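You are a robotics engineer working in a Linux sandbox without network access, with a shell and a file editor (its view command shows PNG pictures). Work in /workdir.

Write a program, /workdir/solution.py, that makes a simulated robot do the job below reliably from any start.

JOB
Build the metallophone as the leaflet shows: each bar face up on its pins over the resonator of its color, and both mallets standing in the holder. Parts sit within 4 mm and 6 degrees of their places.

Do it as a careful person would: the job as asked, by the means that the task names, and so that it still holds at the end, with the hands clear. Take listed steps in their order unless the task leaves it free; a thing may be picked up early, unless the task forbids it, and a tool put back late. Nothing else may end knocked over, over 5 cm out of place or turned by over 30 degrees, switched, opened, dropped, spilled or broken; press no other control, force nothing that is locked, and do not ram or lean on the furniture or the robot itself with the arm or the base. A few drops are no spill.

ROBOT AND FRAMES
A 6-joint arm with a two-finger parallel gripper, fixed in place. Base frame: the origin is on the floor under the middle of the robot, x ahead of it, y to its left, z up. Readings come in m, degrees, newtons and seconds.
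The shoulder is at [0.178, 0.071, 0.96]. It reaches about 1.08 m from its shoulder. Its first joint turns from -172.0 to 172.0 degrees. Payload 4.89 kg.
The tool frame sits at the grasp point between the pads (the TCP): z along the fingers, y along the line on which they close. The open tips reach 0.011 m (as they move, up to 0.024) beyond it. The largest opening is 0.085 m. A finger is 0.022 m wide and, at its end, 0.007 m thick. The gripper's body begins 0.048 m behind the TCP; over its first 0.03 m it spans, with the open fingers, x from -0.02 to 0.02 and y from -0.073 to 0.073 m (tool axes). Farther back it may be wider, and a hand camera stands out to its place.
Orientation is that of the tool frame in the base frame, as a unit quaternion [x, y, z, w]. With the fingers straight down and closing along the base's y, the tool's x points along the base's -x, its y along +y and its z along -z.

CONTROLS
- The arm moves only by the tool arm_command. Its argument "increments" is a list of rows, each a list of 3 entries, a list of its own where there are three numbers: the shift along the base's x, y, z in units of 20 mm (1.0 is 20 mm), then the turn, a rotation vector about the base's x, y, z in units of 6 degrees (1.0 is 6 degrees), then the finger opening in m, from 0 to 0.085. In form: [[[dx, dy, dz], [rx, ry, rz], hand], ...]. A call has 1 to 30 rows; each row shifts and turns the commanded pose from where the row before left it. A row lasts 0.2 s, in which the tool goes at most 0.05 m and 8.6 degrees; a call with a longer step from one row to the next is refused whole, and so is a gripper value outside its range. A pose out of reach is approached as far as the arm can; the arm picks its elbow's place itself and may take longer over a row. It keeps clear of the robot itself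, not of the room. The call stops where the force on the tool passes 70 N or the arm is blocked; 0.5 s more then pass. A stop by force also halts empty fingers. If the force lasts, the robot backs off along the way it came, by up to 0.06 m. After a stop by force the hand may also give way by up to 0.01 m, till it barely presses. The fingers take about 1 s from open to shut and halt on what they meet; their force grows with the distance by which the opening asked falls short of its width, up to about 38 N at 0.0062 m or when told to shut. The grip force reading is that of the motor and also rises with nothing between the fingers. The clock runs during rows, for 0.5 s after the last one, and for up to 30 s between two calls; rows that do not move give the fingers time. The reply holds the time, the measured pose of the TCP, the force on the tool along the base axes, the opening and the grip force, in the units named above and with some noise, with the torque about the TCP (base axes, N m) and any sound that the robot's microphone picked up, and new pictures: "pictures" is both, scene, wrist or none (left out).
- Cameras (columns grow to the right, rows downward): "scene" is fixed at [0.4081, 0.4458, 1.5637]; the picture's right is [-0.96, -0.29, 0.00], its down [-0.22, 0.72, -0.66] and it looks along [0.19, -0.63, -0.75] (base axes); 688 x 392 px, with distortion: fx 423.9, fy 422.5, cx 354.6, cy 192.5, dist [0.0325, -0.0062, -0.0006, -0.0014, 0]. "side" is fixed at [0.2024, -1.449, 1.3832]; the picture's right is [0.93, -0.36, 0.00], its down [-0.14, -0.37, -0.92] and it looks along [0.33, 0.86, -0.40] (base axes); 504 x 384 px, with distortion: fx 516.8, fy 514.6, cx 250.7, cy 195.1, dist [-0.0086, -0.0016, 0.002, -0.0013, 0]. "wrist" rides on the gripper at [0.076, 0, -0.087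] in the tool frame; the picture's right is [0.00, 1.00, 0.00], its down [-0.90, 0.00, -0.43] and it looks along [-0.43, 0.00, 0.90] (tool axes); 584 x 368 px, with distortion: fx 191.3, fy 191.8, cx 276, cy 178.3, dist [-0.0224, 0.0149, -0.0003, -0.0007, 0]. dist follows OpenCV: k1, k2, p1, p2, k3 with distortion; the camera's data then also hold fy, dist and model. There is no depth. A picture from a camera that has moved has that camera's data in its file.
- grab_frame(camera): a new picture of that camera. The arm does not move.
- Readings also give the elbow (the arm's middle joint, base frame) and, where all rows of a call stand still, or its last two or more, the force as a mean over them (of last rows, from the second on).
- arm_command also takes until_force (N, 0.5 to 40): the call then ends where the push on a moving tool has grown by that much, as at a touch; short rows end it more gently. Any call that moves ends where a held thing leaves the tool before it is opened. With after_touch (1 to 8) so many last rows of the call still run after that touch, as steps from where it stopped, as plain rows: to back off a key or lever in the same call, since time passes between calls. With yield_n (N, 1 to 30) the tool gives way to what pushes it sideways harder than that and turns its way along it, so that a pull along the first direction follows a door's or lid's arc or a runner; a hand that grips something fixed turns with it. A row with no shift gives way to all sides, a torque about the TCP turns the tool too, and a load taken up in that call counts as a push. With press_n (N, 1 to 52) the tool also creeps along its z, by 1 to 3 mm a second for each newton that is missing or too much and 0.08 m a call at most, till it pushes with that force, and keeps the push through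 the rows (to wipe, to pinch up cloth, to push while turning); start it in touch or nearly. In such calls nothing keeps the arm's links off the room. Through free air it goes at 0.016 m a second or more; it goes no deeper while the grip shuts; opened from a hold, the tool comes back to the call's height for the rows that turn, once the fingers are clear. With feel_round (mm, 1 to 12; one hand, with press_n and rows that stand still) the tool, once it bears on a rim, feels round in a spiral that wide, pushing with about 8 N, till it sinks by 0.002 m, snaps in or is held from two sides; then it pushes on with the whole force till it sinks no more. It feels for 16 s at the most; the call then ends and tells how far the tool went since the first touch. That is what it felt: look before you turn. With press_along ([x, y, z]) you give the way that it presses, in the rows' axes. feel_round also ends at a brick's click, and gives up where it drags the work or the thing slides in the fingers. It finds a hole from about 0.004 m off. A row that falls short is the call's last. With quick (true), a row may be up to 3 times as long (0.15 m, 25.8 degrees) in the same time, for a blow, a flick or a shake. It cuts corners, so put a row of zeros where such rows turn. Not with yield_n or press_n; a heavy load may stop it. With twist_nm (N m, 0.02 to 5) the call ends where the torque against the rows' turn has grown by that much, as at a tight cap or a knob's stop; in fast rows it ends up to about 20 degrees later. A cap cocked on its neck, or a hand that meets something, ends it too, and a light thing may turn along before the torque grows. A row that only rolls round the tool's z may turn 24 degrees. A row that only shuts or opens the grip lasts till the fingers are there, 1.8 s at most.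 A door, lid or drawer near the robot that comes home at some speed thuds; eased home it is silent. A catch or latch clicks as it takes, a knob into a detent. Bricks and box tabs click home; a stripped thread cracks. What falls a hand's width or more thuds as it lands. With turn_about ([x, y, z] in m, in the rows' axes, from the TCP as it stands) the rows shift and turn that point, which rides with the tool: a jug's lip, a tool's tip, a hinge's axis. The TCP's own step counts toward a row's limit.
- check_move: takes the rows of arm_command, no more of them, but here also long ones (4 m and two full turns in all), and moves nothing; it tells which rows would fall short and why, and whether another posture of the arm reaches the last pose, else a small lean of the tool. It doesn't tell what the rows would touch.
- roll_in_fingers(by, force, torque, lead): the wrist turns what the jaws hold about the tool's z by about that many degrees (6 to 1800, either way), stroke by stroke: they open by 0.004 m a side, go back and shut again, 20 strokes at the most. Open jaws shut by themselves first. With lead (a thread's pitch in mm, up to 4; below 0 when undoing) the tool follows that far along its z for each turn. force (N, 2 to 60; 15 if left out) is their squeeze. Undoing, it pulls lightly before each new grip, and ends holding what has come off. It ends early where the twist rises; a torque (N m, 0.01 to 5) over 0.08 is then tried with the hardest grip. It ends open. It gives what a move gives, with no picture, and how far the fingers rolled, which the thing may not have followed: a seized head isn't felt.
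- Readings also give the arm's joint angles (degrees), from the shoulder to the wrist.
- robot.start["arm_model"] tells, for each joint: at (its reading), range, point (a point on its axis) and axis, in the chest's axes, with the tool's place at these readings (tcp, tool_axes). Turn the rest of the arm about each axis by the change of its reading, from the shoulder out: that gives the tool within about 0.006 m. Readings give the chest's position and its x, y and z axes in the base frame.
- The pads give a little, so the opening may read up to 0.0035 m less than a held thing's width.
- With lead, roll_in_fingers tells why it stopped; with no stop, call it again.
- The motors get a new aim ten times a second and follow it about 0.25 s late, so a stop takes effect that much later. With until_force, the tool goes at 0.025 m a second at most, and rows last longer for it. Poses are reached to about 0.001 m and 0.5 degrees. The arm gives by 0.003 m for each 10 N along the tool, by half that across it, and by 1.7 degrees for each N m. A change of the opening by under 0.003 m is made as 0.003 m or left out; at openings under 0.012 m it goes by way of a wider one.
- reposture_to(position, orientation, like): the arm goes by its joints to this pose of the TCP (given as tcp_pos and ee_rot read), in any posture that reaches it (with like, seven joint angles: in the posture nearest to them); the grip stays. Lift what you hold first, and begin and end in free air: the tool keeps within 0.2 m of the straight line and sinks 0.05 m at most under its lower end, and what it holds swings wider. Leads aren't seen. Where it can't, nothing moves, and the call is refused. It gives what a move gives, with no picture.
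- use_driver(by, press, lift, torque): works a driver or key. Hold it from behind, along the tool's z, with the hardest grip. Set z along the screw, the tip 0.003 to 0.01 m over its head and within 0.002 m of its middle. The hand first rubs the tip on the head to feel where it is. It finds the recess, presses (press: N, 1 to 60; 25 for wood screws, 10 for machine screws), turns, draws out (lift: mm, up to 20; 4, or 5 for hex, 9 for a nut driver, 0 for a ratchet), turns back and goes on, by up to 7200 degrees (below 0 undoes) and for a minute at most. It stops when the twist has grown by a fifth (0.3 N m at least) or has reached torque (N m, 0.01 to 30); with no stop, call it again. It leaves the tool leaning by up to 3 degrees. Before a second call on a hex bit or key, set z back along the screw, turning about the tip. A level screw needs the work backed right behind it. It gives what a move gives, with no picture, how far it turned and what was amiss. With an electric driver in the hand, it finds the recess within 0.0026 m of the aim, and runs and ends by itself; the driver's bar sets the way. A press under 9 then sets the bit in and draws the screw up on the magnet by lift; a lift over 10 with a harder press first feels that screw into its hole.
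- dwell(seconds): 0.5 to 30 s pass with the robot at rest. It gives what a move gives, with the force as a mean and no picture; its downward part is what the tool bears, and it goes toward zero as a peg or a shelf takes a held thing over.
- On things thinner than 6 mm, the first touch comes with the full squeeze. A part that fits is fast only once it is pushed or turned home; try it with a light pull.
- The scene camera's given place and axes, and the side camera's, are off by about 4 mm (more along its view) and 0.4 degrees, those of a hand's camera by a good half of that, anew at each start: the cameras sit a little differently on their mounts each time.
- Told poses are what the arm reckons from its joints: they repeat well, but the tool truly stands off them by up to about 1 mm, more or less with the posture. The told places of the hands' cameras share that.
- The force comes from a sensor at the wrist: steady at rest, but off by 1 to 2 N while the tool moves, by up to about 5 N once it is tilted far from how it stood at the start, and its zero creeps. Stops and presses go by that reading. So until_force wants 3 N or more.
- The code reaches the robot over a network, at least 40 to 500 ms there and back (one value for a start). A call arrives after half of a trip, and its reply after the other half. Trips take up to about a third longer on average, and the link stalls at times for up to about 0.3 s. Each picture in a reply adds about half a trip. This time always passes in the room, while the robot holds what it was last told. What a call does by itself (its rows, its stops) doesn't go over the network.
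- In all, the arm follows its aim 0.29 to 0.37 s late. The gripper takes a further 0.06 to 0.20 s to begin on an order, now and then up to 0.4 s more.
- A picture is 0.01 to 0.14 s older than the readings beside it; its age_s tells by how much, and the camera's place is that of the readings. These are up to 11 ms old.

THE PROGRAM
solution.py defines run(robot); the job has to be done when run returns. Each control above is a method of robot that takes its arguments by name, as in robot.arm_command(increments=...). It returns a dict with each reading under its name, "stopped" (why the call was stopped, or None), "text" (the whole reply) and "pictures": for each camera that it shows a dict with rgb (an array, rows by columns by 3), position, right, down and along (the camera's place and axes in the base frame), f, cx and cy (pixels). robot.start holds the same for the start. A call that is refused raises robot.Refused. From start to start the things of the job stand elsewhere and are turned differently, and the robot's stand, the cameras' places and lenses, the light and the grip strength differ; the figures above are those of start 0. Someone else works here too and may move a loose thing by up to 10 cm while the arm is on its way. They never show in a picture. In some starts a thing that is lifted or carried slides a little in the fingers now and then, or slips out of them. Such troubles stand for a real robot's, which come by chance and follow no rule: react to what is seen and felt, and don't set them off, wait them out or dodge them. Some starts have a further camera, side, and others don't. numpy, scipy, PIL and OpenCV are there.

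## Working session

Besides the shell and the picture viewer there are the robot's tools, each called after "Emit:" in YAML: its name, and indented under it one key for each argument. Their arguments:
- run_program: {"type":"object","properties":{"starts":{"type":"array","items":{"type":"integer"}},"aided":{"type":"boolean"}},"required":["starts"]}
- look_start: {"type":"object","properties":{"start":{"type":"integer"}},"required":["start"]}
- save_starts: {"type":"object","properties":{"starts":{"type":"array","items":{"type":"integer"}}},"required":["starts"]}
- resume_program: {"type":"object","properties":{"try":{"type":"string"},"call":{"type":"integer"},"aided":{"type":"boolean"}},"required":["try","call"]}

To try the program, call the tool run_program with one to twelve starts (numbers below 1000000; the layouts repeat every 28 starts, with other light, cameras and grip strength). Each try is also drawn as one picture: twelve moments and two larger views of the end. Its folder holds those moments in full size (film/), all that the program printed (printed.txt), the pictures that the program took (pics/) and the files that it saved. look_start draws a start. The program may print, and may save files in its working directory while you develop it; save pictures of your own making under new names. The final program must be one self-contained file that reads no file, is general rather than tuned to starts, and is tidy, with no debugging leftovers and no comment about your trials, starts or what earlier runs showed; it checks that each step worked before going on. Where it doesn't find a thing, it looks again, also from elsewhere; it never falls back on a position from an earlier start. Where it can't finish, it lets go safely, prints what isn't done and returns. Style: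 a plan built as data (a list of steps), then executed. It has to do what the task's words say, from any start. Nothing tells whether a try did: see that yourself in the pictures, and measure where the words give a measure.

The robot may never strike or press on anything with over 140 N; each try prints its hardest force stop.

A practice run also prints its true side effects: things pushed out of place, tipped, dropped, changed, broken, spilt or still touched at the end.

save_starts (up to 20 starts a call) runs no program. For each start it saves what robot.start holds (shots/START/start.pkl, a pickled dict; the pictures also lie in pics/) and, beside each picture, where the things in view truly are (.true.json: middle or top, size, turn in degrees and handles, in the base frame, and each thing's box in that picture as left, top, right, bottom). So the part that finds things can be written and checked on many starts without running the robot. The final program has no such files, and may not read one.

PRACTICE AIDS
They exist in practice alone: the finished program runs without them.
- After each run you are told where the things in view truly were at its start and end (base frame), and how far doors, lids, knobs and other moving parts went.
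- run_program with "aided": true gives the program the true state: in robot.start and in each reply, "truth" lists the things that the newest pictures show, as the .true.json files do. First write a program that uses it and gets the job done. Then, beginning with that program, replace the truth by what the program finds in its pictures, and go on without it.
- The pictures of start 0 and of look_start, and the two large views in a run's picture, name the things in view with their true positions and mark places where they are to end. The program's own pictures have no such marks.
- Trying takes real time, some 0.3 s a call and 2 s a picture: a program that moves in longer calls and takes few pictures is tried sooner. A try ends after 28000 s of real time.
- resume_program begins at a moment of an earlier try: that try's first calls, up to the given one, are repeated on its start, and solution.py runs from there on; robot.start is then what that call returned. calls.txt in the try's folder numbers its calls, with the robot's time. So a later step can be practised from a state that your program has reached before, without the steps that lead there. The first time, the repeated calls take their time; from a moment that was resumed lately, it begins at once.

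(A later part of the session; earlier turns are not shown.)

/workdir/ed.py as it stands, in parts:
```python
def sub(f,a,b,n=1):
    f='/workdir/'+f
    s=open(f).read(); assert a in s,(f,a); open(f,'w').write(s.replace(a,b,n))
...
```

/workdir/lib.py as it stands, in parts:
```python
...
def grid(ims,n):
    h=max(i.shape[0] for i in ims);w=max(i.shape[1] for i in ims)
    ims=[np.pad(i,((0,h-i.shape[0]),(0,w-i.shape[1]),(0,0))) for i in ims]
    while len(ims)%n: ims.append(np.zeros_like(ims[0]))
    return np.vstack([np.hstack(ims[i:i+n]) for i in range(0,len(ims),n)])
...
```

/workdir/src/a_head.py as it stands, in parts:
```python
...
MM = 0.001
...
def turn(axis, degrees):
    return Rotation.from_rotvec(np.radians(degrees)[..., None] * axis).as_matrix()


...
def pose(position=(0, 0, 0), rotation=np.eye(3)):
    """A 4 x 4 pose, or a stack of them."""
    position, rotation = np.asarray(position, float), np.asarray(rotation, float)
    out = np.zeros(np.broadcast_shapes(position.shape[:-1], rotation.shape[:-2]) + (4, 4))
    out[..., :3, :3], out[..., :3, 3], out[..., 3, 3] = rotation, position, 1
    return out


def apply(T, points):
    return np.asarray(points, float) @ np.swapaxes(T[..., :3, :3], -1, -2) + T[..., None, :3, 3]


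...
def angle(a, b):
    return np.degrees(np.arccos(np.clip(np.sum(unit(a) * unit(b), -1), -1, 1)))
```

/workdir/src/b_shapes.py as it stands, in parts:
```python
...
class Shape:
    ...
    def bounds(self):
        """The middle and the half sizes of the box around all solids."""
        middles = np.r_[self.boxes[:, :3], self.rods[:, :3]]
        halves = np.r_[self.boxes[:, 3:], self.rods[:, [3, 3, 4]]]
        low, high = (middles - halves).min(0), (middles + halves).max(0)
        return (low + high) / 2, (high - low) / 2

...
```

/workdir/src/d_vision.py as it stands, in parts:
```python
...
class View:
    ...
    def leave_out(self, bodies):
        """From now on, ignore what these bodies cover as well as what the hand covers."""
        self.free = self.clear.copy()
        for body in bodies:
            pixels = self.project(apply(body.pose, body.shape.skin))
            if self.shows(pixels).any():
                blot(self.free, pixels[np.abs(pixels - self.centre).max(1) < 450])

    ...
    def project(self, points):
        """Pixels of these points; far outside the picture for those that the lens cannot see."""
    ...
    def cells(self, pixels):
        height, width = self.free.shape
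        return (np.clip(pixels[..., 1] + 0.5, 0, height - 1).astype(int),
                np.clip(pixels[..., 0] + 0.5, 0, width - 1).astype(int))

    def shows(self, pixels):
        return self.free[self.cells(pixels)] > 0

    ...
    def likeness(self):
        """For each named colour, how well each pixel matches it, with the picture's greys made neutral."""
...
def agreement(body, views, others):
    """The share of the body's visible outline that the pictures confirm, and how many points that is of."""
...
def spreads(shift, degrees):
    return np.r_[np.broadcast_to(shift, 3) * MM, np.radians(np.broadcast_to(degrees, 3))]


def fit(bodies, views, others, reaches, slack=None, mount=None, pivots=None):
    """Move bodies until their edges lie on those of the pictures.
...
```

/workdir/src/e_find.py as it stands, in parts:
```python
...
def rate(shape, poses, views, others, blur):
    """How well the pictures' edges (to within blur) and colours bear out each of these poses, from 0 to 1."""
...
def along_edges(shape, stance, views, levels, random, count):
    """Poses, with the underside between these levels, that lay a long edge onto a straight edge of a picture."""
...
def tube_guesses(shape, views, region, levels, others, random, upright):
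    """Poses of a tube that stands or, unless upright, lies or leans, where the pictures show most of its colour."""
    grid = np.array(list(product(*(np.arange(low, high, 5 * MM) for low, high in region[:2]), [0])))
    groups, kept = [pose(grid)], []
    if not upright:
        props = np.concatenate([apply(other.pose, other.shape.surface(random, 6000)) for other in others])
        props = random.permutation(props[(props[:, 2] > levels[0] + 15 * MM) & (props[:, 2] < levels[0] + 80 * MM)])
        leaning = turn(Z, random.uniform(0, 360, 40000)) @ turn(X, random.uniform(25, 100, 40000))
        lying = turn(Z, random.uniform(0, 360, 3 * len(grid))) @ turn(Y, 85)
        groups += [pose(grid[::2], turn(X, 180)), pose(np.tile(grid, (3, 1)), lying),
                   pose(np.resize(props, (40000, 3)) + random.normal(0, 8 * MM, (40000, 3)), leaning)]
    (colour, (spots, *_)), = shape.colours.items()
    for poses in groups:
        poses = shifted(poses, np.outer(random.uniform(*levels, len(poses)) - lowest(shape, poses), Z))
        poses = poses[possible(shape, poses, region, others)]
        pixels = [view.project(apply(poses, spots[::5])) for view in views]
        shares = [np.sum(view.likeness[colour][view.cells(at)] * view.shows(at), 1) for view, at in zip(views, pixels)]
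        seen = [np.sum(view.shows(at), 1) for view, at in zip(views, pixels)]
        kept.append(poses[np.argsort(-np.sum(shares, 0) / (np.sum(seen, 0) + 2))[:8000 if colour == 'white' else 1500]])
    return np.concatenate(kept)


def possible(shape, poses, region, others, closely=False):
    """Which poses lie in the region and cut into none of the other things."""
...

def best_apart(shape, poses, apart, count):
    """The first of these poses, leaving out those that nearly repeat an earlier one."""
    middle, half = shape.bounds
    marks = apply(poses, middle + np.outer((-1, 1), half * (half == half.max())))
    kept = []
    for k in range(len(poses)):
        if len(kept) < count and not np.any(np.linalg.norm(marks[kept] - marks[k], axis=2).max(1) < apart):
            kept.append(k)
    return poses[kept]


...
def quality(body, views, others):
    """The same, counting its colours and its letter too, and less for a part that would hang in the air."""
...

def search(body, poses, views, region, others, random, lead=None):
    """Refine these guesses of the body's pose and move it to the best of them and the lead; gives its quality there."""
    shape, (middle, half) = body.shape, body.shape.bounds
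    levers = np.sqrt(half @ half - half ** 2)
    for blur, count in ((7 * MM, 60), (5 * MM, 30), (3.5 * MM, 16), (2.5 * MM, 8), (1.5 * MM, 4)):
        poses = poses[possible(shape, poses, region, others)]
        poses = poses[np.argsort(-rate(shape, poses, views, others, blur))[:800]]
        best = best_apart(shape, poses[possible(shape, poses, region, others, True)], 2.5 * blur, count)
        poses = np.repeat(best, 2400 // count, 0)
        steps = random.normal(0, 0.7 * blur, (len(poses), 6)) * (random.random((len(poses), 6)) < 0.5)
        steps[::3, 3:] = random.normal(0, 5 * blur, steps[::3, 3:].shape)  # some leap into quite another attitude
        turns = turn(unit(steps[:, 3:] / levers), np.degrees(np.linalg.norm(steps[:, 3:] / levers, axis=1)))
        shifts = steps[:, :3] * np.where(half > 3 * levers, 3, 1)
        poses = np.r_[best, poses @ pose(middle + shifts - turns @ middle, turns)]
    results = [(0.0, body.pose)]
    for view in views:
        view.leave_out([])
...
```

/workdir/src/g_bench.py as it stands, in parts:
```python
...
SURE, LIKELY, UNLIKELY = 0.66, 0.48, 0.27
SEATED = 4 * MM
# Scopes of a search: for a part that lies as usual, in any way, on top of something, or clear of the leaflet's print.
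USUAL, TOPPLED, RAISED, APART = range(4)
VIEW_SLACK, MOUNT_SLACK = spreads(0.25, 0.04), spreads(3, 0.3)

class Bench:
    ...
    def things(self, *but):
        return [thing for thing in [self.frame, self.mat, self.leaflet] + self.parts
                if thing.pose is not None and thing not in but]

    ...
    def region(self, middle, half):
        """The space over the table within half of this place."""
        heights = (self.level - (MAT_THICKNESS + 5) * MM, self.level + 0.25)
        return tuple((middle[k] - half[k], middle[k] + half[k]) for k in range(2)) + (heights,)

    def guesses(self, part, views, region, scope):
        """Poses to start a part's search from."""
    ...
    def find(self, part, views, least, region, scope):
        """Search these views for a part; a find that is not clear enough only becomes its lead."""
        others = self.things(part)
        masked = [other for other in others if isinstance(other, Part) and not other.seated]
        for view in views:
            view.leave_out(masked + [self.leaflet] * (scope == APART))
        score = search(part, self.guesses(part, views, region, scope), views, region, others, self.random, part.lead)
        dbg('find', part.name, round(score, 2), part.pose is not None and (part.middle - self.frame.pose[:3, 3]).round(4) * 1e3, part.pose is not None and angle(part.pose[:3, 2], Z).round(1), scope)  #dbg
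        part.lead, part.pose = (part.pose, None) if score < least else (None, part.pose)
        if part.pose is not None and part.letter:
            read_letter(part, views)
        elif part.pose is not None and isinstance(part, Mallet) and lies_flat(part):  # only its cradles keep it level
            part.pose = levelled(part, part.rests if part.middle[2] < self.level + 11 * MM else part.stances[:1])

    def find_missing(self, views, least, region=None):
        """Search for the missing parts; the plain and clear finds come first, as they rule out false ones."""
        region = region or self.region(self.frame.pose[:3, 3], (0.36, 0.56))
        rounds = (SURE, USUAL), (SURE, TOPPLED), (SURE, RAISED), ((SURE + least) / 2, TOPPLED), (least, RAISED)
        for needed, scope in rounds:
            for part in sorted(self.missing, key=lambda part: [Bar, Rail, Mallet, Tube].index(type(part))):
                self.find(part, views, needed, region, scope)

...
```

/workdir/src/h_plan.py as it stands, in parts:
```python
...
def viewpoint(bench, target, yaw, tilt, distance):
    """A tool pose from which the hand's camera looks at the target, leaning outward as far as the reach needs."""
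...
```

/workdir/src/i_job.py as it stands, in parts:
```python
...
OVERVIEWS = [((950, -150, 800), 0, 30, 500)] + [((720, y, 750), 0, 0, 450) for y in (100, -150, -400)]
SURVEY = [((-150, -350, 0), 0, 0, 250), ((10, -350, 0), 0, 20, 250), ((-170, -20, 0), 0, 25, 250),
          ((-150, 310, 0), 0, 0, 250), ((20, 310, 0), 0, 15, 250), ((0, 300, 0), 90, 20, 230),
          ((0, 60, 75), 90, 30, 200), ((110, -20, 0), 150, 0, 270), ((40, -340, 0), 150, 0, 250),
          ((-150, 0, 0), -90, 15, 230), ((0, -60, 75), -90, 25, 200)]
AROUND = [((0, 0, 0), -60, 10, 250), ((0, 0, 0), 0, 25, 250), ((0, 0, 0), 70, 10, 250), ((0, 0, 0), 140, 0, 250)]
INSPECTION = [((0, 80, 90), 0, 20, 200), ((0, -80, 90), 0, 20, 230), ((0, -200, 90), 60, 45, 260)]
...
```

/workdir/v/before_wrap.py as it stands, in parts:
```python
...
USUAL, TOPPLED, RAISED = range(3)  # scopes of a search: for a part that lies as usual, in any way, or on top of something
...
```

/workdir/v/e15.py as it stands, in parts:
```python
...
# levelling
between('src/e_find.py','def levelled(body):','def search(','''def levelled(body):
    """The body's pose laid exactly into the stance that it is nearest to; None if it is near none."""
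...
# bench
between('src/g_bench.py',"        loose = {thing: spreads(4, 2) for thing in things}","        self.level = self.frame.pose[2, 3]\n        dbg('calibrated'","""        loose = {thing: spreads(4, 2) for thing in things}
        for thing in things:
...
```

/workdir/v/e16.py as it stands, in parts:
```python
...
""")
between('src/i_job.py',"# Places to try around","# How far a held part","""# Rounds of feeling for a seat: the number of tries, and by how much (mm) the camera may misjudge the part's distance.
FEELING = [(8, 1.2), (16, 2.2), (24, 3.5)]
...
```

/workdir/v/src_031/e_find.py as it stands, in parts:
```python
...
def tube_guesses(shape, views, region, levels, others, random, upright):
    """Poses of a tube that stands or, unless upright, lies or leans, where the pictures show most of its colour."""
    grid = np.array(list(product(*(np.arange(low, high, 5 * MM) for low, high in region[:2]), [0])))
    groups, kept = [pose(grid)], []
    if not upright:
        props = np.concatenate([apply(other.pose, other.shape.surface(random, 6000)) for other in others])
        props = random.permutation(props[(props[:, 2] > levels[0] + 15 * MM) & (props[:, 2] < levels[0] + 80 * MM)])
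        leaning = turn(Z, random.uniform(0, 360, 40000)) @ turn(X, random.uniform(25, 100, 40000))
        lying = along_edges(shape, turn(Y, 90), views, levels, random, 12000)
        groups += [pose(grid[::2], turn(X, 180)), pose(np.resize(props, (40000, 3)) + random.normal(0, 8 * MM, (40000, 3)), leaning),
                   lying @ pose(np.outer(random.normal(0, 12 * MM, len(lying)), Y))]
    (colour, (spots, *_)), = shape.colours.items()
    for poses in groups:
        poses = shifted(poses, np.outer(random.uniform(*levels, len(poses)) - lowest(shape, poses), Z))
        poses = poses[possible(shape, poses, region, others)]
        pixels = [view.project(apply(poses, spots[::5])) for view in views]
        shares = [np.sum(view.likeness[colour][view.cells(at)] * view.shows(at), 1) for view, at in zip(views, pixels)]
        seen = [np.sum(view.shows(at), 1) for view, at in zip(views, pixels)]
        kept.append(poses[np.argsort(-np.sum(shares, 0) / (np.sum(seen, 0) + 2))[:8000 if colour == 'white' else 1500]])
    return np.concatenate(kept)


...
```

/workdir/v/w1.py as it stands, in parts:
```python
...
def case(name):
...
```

```bash
cd /workdir && export OMP_NUM_THREADS=1 && cat > v/w2.py <<'E'
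from v.w1 import *
for k in map(int,sys.argv[1].split(',')):
    b,V=case(CASES[k]); w=b.parts[7]; T=w.pose.copy(); true=w.middle; w.pose=None; sh=w.shape
    others=b.things(w); region=b.region(b.frame.pose[:3,3],(.36,.56))
    for v in V: v.leave_out([o for o in others if isinstance(o,Part) and not o.seated]+[b.leaflet])
    spots=sh.colours['white'][0]
    print(CASES[k],'white',[ (round(float(v.likeness['white'][v.cells(at)][v.shows(at)].mean()),2),int(v.shows(at).sum())) for v in V for at in [v.project(apply(T,spots))] if v.shows(at).any()])
    G=b.guesses(w,V,region,TOPPLED); mid=apply(G,[sh.bounds[0]])[:,0]; near=(np.linalg.norm(mid-true,axis=1)<.008)&(angle(G[:,:3,2],T[:3,2])<25)
    print('  guesses',len(G),'near',near.sum())
    for blur in (7,3.5,1.5):
        r=rate(sh,G,V,others,blur*MM); o=np.argsort(-r)
        print('  blur',blur,'true',rate(sh,T[None],V,others,blur*MM).round(2),'near best',r[near].max().round(2) if near.any() else None,'rank',np.argmax(near[o]),'top',r[o[[0,60,800]]].round(2),((mid[o[:3]]-b.frame.pose[:3,3])*1e3).round(0).tolist())
    w.pose=T; fit({w:spreads(5,8)},V,others,(4,2.5,2)); print('  quality',quality(w,V,others),agreement(w,V,others))
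E
export PYTHONPATH=$PYTHONPATH:/workdir; python3 v/w2.py 0,1,2,4
```

```text
032_start4017:2:33:0 white [(0.75, 12), (0.99, 12), (1.0, 12), (0.94, 4), (0.85, 10), (0.67, 6), (0.73, 12)]
  guesses 32000 near 2
  blur 7 true [0.57] near best 0.39 rank 413 top [0.6  0.48 0.29] [[-206.0, -32.0, 7.0], [-207.0, 24.0, 11.0], [-210.0, -10.0, 11.0]]
  blur 3.5 true [0.45] near best 0.24 rank 460 top [0.43 0.33 0.18] [[-206.0, -32.0, 7.0], [-208.0, -34.0, 14.0], [-206.0, 0.0, 13.0]]
  blur 1.5 true [0.39] near best 0.19 rank 246 top [0.31 0.23 0.13] [[-208.0, -34.0, 14.0], [-206.0, -32.0, 7.0], [-206.0, 0.0, 13.0]]
  quality 0.6226011332051492 (np.float64(0.6710087377653878), np.float64(192.92458453414542))
032_start4017:36:59:0 white [(0.96, 4), (0.73, 7), (0.67, 3), (0.68, 4), (0.72, 12)]
  guesses 32000 near 2
  blur 7 true [0.43] near best 0.25 rank 865 top [0.54 0.45 0.25] [[-209.0, -49.0, 6.0], [-206.0, -32.0, 7.0], [-212.0, 26.0, 9.0]]
  blur 3.5 true [0.33] near best 0.16 rank 791 top [0.41 0.31 0.15] [[-208.0, 4.0, 13.0], [-209.0, -49.0, 6.0], [-208.0, -34.0, 14.0]]
  blur 1.5 true [0.28] near best 0.12 rank 521 top [0.28 0.19 0.1 ] [[-203.0, 15.0, 15.0], [-208.0, 4.0, 13.0], [-209.0, -49.0, 6.0]]
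  quality 0.5443915535542472 (np.float64(0.6299022877932049), np.float64(103.16451266235374))
032_start4017:173:202:7 white [(0.94, 4), (0.81, 6), (0.0, 1), (0.75, 4), (0.74, 12)]
  guesses 32000 near 0
  blur 7 true [0.47] near best None rank 0 top [0.56 0.43 0.24] [[-207.0, -54.0, 7.0], [-207.0, -61.0, 9.0], [-210.0, -60.0, 10.0]]
  blur 3.5 true [0.32] near best None rank 0 top [0.42 0.3  0.14] [[-206.0, 23.0, 16.0], [-205.0, 27.0, 14.0], [-210.0, -60.0, 10.0]]
  blur 1.5 true [0.27] near best None rank 0 top [0.29 0.18 0.09] [[-206.0, 23.0, 16.0], [-208.0, -34.0, 16.0], [-205.0, 27.0, 14.0]]
  quality 0.5661949808551887 (np.float64(0.6586444567929788), np.float64(100.12797073980902))
020_start69 white [(0.76, 12), (0.97, 12), (1.0, 12), (1.0, 4), (0.82, 10), (0.75, 4), (0.8, 12)]
  guesses 32000 near 1
  blur 7 true [0.57] near best 0.37 rank 360 top [0.58 0.44 0.29] [[-206.0, -57.0, 7.0], [-210.0, -60.0, 11.0], [-211.0, 9.0, 8.0]]
  blur 3.5 true [0.46] near best 0.21 rank 540 top [0.43 0.3  0.18] [[-206.0, -57.0, 7.0], [-208.0, 11.0, 14.0], [-206.0, 22.0, 16.0]]
  blur 1.5 true [0.4] near best 0.16 rank 349 top [0.33 0.21 0.13] [[-206.0, -57.0, 7.0], [-206.0, 22.0, 16.0], [-208.0, 11.0, 14.0]]
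  quality 0.5607299934056394 (np.float64(0.6062950786785832), np.float64(184.59199298544826))
```

```bash
cd /workdir && export OMP_NUM_THREADS=1 && python3 - <<'E'
from ed import sub
sub('src/e_find.py', """        lying = turn(Z, random.uniform(0, 360, 3 * len(grid))) @ turn(Y, 85)
        groups += [pose(grid[::2], turn(X, 180)), pose(np.tile(grid, (3, 1)), lying),
                   pose(np.resize(props, (40000, 3)) + random.normal(0, 8 * MM, (40000, 3)), leaning)]
""", """        lying = along_edges(shape, turn(Y, 90), views, levels, random, 12000)
        groups += [pose(grid[::2], turn(X, 180)),
                   pose(np.resize(props, (40000, 3)) + random.normal(0, 8 * MM, (40000, 3)), leaning),
                   pose(np.tile(grid, (3, 1)), turn(Z, random.uniform(0, 360, 3 * len(grid))) @ turn(Y, 85)),
                   lying @ pose(np.outer(random.normal(0, 12 * MM, len(lying)), Y))]
""")
sub('src/e_find.py', """def best_apart(shape, poses, apart, count):
    \"\"\"The first of these poses, leaving out those that nearly repeat an earlier one.\"\"\"
    middle, half = shape.bounds
    marks = apply(poses, middle + np.outer((-1, 1), half * (half == half.max())))
    kept = []
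    for k in range(len(poses)):
        if len(kept) < count and not np.any(np.linalg.norm(marks[kept] - marks[k], axis=2).max(1) < apart):
            kept.append(k)
    return poses[kept]
""", """def best_apart(shape, poses, apart, count, crowd=np.inf):
    \"\"\"The first of these poses, leaving out those that nearly repeat an earlier one or have a crowd of them nearby.\"\"\"
    middle, half = shape.bounds
    marks = apply(poses, middle + np.outer((-1, 1), half * (half == half.max())))
    kept, left, neighbours = [], np.ones(len(poses), bool), np.zeros(len(poses))
    while left.any() and len(kept) < count:
        kept.append(left.argmax())
        gaps = np.linalg.norm(marks - marks[kept[-1]], axis=2).max(1)
        neighbours += gaps < 0.08
        left &= (gaps >= apart) & (neighbours < crowd)
    return poses[kept]
""")
sub('src/e_find.py', """def search(body, poses, views, region, others, random, lead=None):
    \"\"\"Refine these guesses of the body's pose and move it to the best of them and the lead; gives its quality there.\"\"\"
""", """def search(body, poses, views, region, others, random, lead=None, broad=False):
    \"\"\"Refine these guesses of the body's pose and move it to the best of them and the lead; gives its quality there.

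    A broad search follows only a few guesses in each neighbourhood, so that no look-alike can draw them all.
    \"\"\"
""")
sub('src/e_find.py', """        poses = poses[np.argsort(-rate(shape, poses, views, others, blur))[:800]]
        best = best_apart(shape, poses[possible(shape, poses, region, others, True)], 2.5 * blur, count)
""", """        poses = poses[np.argsort(-rate(shape, poses, views, others, blur))[:5000 if broad else 800]]
        poses = poses[possible(shape, poses, region, others, True)]
        best = best_apart(shape, poses, 2.5 * blur, count, count / 15 if broad else count)
""")
sub('src/g_bench.py', """# Scopes of a search: for a part that lies as usual, in any way, on top of something, or clear of the leaflet's print.
USUAL, TOPPLED, RAISED, APART = range(4)
""", """# Scopes of a search: for a part that lies as usual, in any way, on top of something, or away from all look-alikes.
USUAL, TOPPLED, RAISED, BROAD = range(4)
""")
sub('src/g_bench.py', "(scope == APART)", "(scope == BROAD)")
sub('src/g_bench.py', """        score = search(part, self.guesses(part, views, region, scope), views, region, others, self.random, part.lead)
""", """        guesses = self.guesses(part, views, region, scope)
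        score = search(part, guesses, views, region, others, self.random, part.lead, scope == BROAD)
""")
E
export PYTHONPATH=$PYTHONPATH:/workdir; (python3 v/w1.py "[3]" 5 0,1,4 > v/o1.txt 2>&1 &  python3 v/w1.py "[3]" 5 2,3 > v/o2.txt 2>&1; wait); cat v/o1.txt v/o2.txt
```

```text
032_start4017:2:33:0       *0.67 *0.66 *0.39 *0.68 *0.67 | 10.2 s
032_start4017:36:59:0       0.44  0.40  0.45 *0.46  0.37 | 8.3 s
020_start69                *0.61 *0.61 *0.61 *0.60 *0.61 | 10.2 s
032_start4017:173:202:7     0.35  0.32  0.34  0.43 *0.41 | 9.4 s
032_start4017:216:241:7    *0.58 *0.47 *0.44  0.45  0.38 | 9.3 s
```

```bash
cd /workdir && export OMP_NUM_THREADS=1 && python3 - <<'E'
from ed import sub
sub('src/g_bench.py', """        rounds = (SURE, USUAL), (SURE, TOPPLED), (SURE, RAISED), ((SURE + least) / 2, TOPPLED), (least, RAISED)
        for needed, scope in rounds:
""", """        rounds = [(SURE, scope) for scope in (USUAL, TOPPLED, BROAD, RAISED)]
        for needed, scope in rounds + [((SURE + least) / 2, scope) for scope in (BROAD, TOPPLED)] + [(least, RAISED)]:
""")
sub('src/i_job.py', """SURVEY = [((-150, -350, 0), 0, 0, 250), ((10, -350, 0), 0, 20, 250), ((-170, -20, 0), 0, 25, 250),
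          ((-150, 310, 0), 0, 0, 250), ((20, 310, 0), 0, 15, 250), ((0, 300, 0), 90, 20, 230),
          ((0, 60, 75), 90, 30, 200), ((110, -20, 0), 150, 0, 270), ((40, -340, 0), 150, 0, 250),
          ((-150, 0, 0), -90, 15, 230), ((0, -60, 75), -90, 25, 200)]
""", """SURVEY = [((10, -350, 0), 0, 20, 250), ((-150, -350, 0), 0, 0, 250), ((-260, -170, 0), 0, 0, 270),
          ((-170, -20, 0), 0, 25, 250), ((-260, 130, 0), 0, 0, 270), ((-150, 310, 0), 0, 0, 250),
          ((20, 310, 0), 0, 15, 250), ((0, 300, 0), 90, 20, 230), ((0, 60, 75), 90, 30, 200),
          ((110, -20, 0), 150, 0, 270), ((40, -340, 0), 150, 0, 250), ((-150, 0, 0), -90, 15, 230),
          ((0, -60, 75), -90, 25, 200)]
""")
E
cat > v/w3.py <<'E'
# whole find_missing on survey views; which parts end far from where the run had them
from v.w1 import *
for c in [CASES[int(k)] if k.isdigit() else k for k in sys.argv[1].split(',')]:
    b,V=case(c); true={p:p.middle for p in b.parts if p.pose is not None}; L=[]
    def d(w,*a):
        if w=='find' and (a[1]<.66 or a[-1]): L.append(f'{a[0][:9]}:{a[1]}@{a[-1]}')
    dev.dbg=d
    for p in b.parts: p.pose=None
    t0=time.time(); b.find_missing(V,LIKELY)
    print(c,round(time.time()-t0),'s','BAD',[p.name for p in true if p.pose is None or np.linalg.norm(p.middle-true[p])>.006],' '.join(L),flush=True)
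    print('   looks',[viewpoint(b,b.frame.pose[:3,3]+np.multiply(pt,MM),y,t,dd*MM) is not None for pt,y,t,dd in SURVEY])
E
export PYTHONPATH=$PYTHONPATH:/workdir; (python3 v/w3.py 0,4,5 > v/o1.txt 2>&1 &  python3 v/w3.py 6,9,031_start136 > v/o2.txt 2>&1; wait); cat v/o1.txt v/o2.txt
```

```text
032_start4017:2:33:0 98 s BAD [] white res:0.5@0 near mall:0.78@1 white res:0.49@1 white res:0.67@3
   looks [True, True, True, True, True, True, True, True, True, False, False, True, True]
020_start69 127 s BAD [] white res:0.0@0 near mall:0.78@1 white res:0.42@1 white res:0.61@3 white res:0.61@2 white res:0.61@3
   looks [True, True, True, True, True, True, True, True, True, False, False, True, True]
018_start45 126 s BAD ['far pin rail', 'near pin rail'] near pin :0.33@0 near mall:0.65@0 white res:0.61@0 near pin :0.88@1 near mall:0.75@1 white res:0.61@1 white res:0.61@3 white res:0.61@2 white res:0.61@3
   looks [True, True, True, True, True, True, True, True, True, False, False, True, True]
021_start56 145 s BAD [] yellow re:0.58@0 white res:0.62@0 yellow re:0.6@1 white res:0.62@1 yellow re:0.6@3 white res:0.62@3 yellow re:0.6@2 white res:0.62@2 yellow re:0.61@3 white res:0.62@3
   looks [True, True, True, True, True, True, True, True, True, False, True, True, True]
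031_start135 201 s BAD ['far pin rail', 'near pin rail'] near mall:0.62@0 orange re:0.62@0 yellow re:0.64@0 blue reso:0.62@0 white res:0.65@0 near mall:0.75@1 orange re:0.66@1 yellow re:0.66@1 blue reso:0.62@1 white res:0.65@1 orange re:0.64@3 blue reso:0.63@3 white res:0.65@3 orange re:0.65@2 blue reso:0.63@2 white res:0.65@2 orange re:0.65@3 blue reso:0.74@3 white res:0.65@3
   looks [True, True, True, True, True, True, True, True, True, True, False, True, True]
031_start136 133 s BAD [] orange re:0.58@0 pink reso:0.64@0 orange re:0.63@1 pink reso:0.64@1 orange re:0.63@3 pink reso:0.64@3 orange re:0.62@2 pink reso:0.64@2 orange re:0.63@3 pink reso:0.64@3
   looks [True, True, True, True, True, True, True, True, True, True, True, True, True]
```

```bash
cd /workdir && cat build.sh && ./build.sh final && awk 'length>120' solution.py | head; grep -c dbg solution.py; wc -l solution.py; diff v/final_032.py solution.py; cat v/ends.py
```

```text
#!/bin/bash
# build.sh [final] : concatenates src/*.py into solution.py; dev builds keep '#dbg' lines and append debug.py (+ $TAIL)
cd /workdir
if [ "$1" = final ]; then cat src/*.py | grep -v '#dbg$' > solution.py
else cat src/*.py debug.py $TAIL > solution.py; fi
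python -m py_compile solution.py && wc -l solution.py
1928 solution.py
0
1928 solution.py
936a937
>                    pose(np.tile(grid, (3, 1)), turn(Z, random.uniform(0, 360, 3 * len(grid))) @ turn(Y, 85)),
960,961c961,962
< def best_apart(shape, poses, apart, count):
<     """The first of these poses, leaving out those that nearly repeat an earlier one."""
---
> def best_apart(shape, poses, apart, count, crowd=np.inf):
>     """The first of these poses, leaving out those that nearly repeat an earlier one or have a crowd of them nearby."""
964,967c965,970
<     kept = []
<     for k in range(len(poses)):
<         if len(kept) < count and not np.any(np.linalg.norm(marks[kept] - marks[k], axis=2).max(1) < apart):
<             kept.append(k)
---
>     kept, left, neighbours = [], np.ones(len(poses), bool), np.zeros(len(poses))
>     while left.any() and len(kept) < count:
>         kept.append(left.argmax())
>         gaps = np.linalg.norm(marks - marks[kept[-1]], axis=2).max(1)
>         neighbours += gaps < 0.08
>         left &= (gaps >= apart) & (neighbours < crowd)
1041,1042c1044,1048
< def search(body, poses, views, region, others, random, lead=None):
<     """Refine these guesses of the body's pose and move it to the best of them and the lead; gives its quality there."""
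---
> def search(body, poses, views, region, others, random, lead=None, broad=False):
>     """Refine these guesses of the body's pose and move it to the best of them and the lead; gives its quality there.
> 
>     A broad search follows only a few guesses in each neighbourhood, so that no look-alike can draw them all.
>     """
1047,1048c1053,1055
<         poses = poses[np.argsort(-rate(shape, poses, views, others, blur))[:800]]
<         best = best_apart(shape, poses[possible(shape, poses, region, others, True)], 2.5 * blur, count)
---
>         poses = poses[np.argsort(-rate(shape, poses, views, others, blur))[:5000 if broad else 800]]
>         poses = poses[possible(shape, poses, region, others, True)]
>         best = best_apart(shape, poses, 2.5 * blur, count, count / 15 if broad else count)
1163c1170,1171
< USUAL, TOPPLED, RAISED = range(3)  # scopes of a search: for a part that lies as usual, in any way, or on something
---
> # Scopes of a search: for a part that lies as usual, in any way, on top of something, or away from all look-alikes.
> USUAL, TOPPLED, RAISED, BROAD = range(4)
1215a1224
>         masked = [other for other in others if isinstance(other, Part) and not other.seated]
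1217,1218c1226,1228
<             view.leave_out([other for other in others if isinstance(other, Part) and not other.seated])
<         score = search(part, self.guesses(part, views, region, scope), views, region, others, self.random, part.lead)
---
>             view.leave_out(masked + [self.leaflet] * (scope == BROAD))
>         guesses = self.guesses(part, views, region, scope)
>         score = search(part, guesses, views, region, others, self.random, part.lead, scope == BROAD)
1228,1229c1238,1239
<         rounds = (SURE, USUAL), (SURE, TOPPLED), (SURE, RAISED), ((SURE + least) / 2, TOPPLED), (least, RAISED)
<         for needed, scope in rounds:
---
>         rounds = [(SURE, scope) for scope in (USUAL, TOPPLED, BROAD, RAISED)]
>         for needed, scope in rounds + [((SURE + least) / 2, scope) for scope in (BROAD, TOPPLED)] + [(least, RAISED)]:
1586,1589c1596,1600
< SURVEY = [((-150, -350, 0), 0, 0, 250), ((10, -350, 0), 0, 20, 250), ((-170, -20, 0), 0, 25, 250),
<           ((-150, 310, 0), 0, 0, 250), ((20, 310, 0), 0, 15, 250), ((0, 300, 0), 90, 20, 230),
<           ((0, 60, 75), 90, 30, 200), ((110, -20, 0), 150, 0, 270), ((40, -340, 0), 150, 0, 250),
<           ((-150, 0, 0), -90, 15, 230), ((0, -60, 75), -90, 25, 200)]
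---
> SURVEY = [((10, -350, 0), 0, 20, 250), ((-150, -350, 0), 0, 0, 250), ((-260, -170, 0), 0, 0, 270),
>           ((-170, -20, 0), 0, 25, 250), ((-260, 130, 0), 0, 0, 270), ((-150, 310, 0), 0, 0, 250),
>           ((20, 310, 0), 0, 15, 250), ((0, 300, 0), 90, 20, 230), ((0, 60, 75), 90, 30, 200),
>           ((110, -20, 0), 150, 0, 270), ((40, -340, 0), 150, 0, 250), ((-150, 0, 0), -90, 15, 230),
>           ((0, -60, 75), -90, 25, 200)]
# ends.py prefix : the last inspection picture of each start of a run -> v/a.png
import sys,glob,pickle,numpy as np,cv2
from PIL import Image
ims=[]
for d in sorted(sum([glob.glob(f'runs/{p}_*') for p in sys.argv[1:]],[])):
    f=sorted(glob.glob(d+'/pics/*_wrist.png'),key=lambda s:int(s.split('/')[-1].split('_')[0]))[-1]
    im=np.array(Image.open(f).convert('RGB'))[:290,80:500].copy()
    cv2.putText(im,d.split('start')[1],(4,18),0,.6,(255,255,0),2); ims.append(im)
while len(ims)%3: ims.append(ims[0]*0)
Image.fromarray(np.vstack([np.hstack(ims[i:i+3]) for i in range(0,len(ims),3)])).save('v/a.png')
```

```bash
cd /workdir && export OMP_NUM_THREADS=1 && python v/ends.py 032 && python -c "
for s in (7000,8012,9027,10010,11025,12006,13005,181,209): print(s,s%28)"; ls runs | tail -8
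```

```text
7000 0
8012 4
9027 11
10010 14
11025 21
12006 22
13005 13
181 13
209 13
031_start136
031_start137
032_start1009
032_start2025
032_start3006
032_start4017
032_start5003
032_start6018
```

View /workdir/v/a.png

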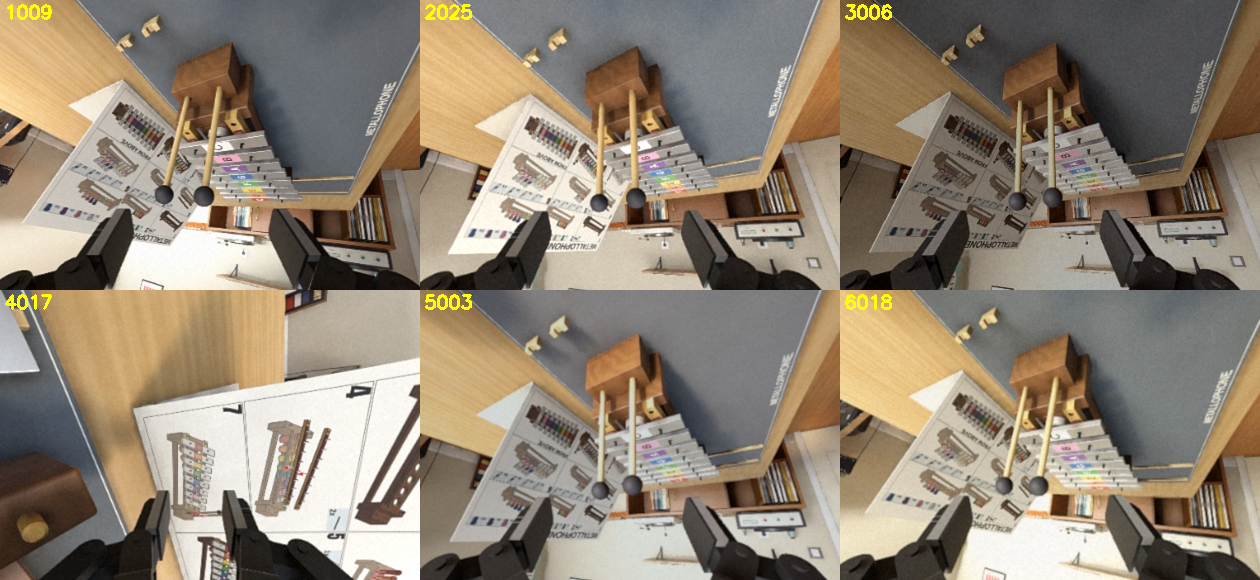

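```bash
cd /workdir && cp solution.py v/final_033.py && cp -r src v/src_033
```

```text
(no output)
```

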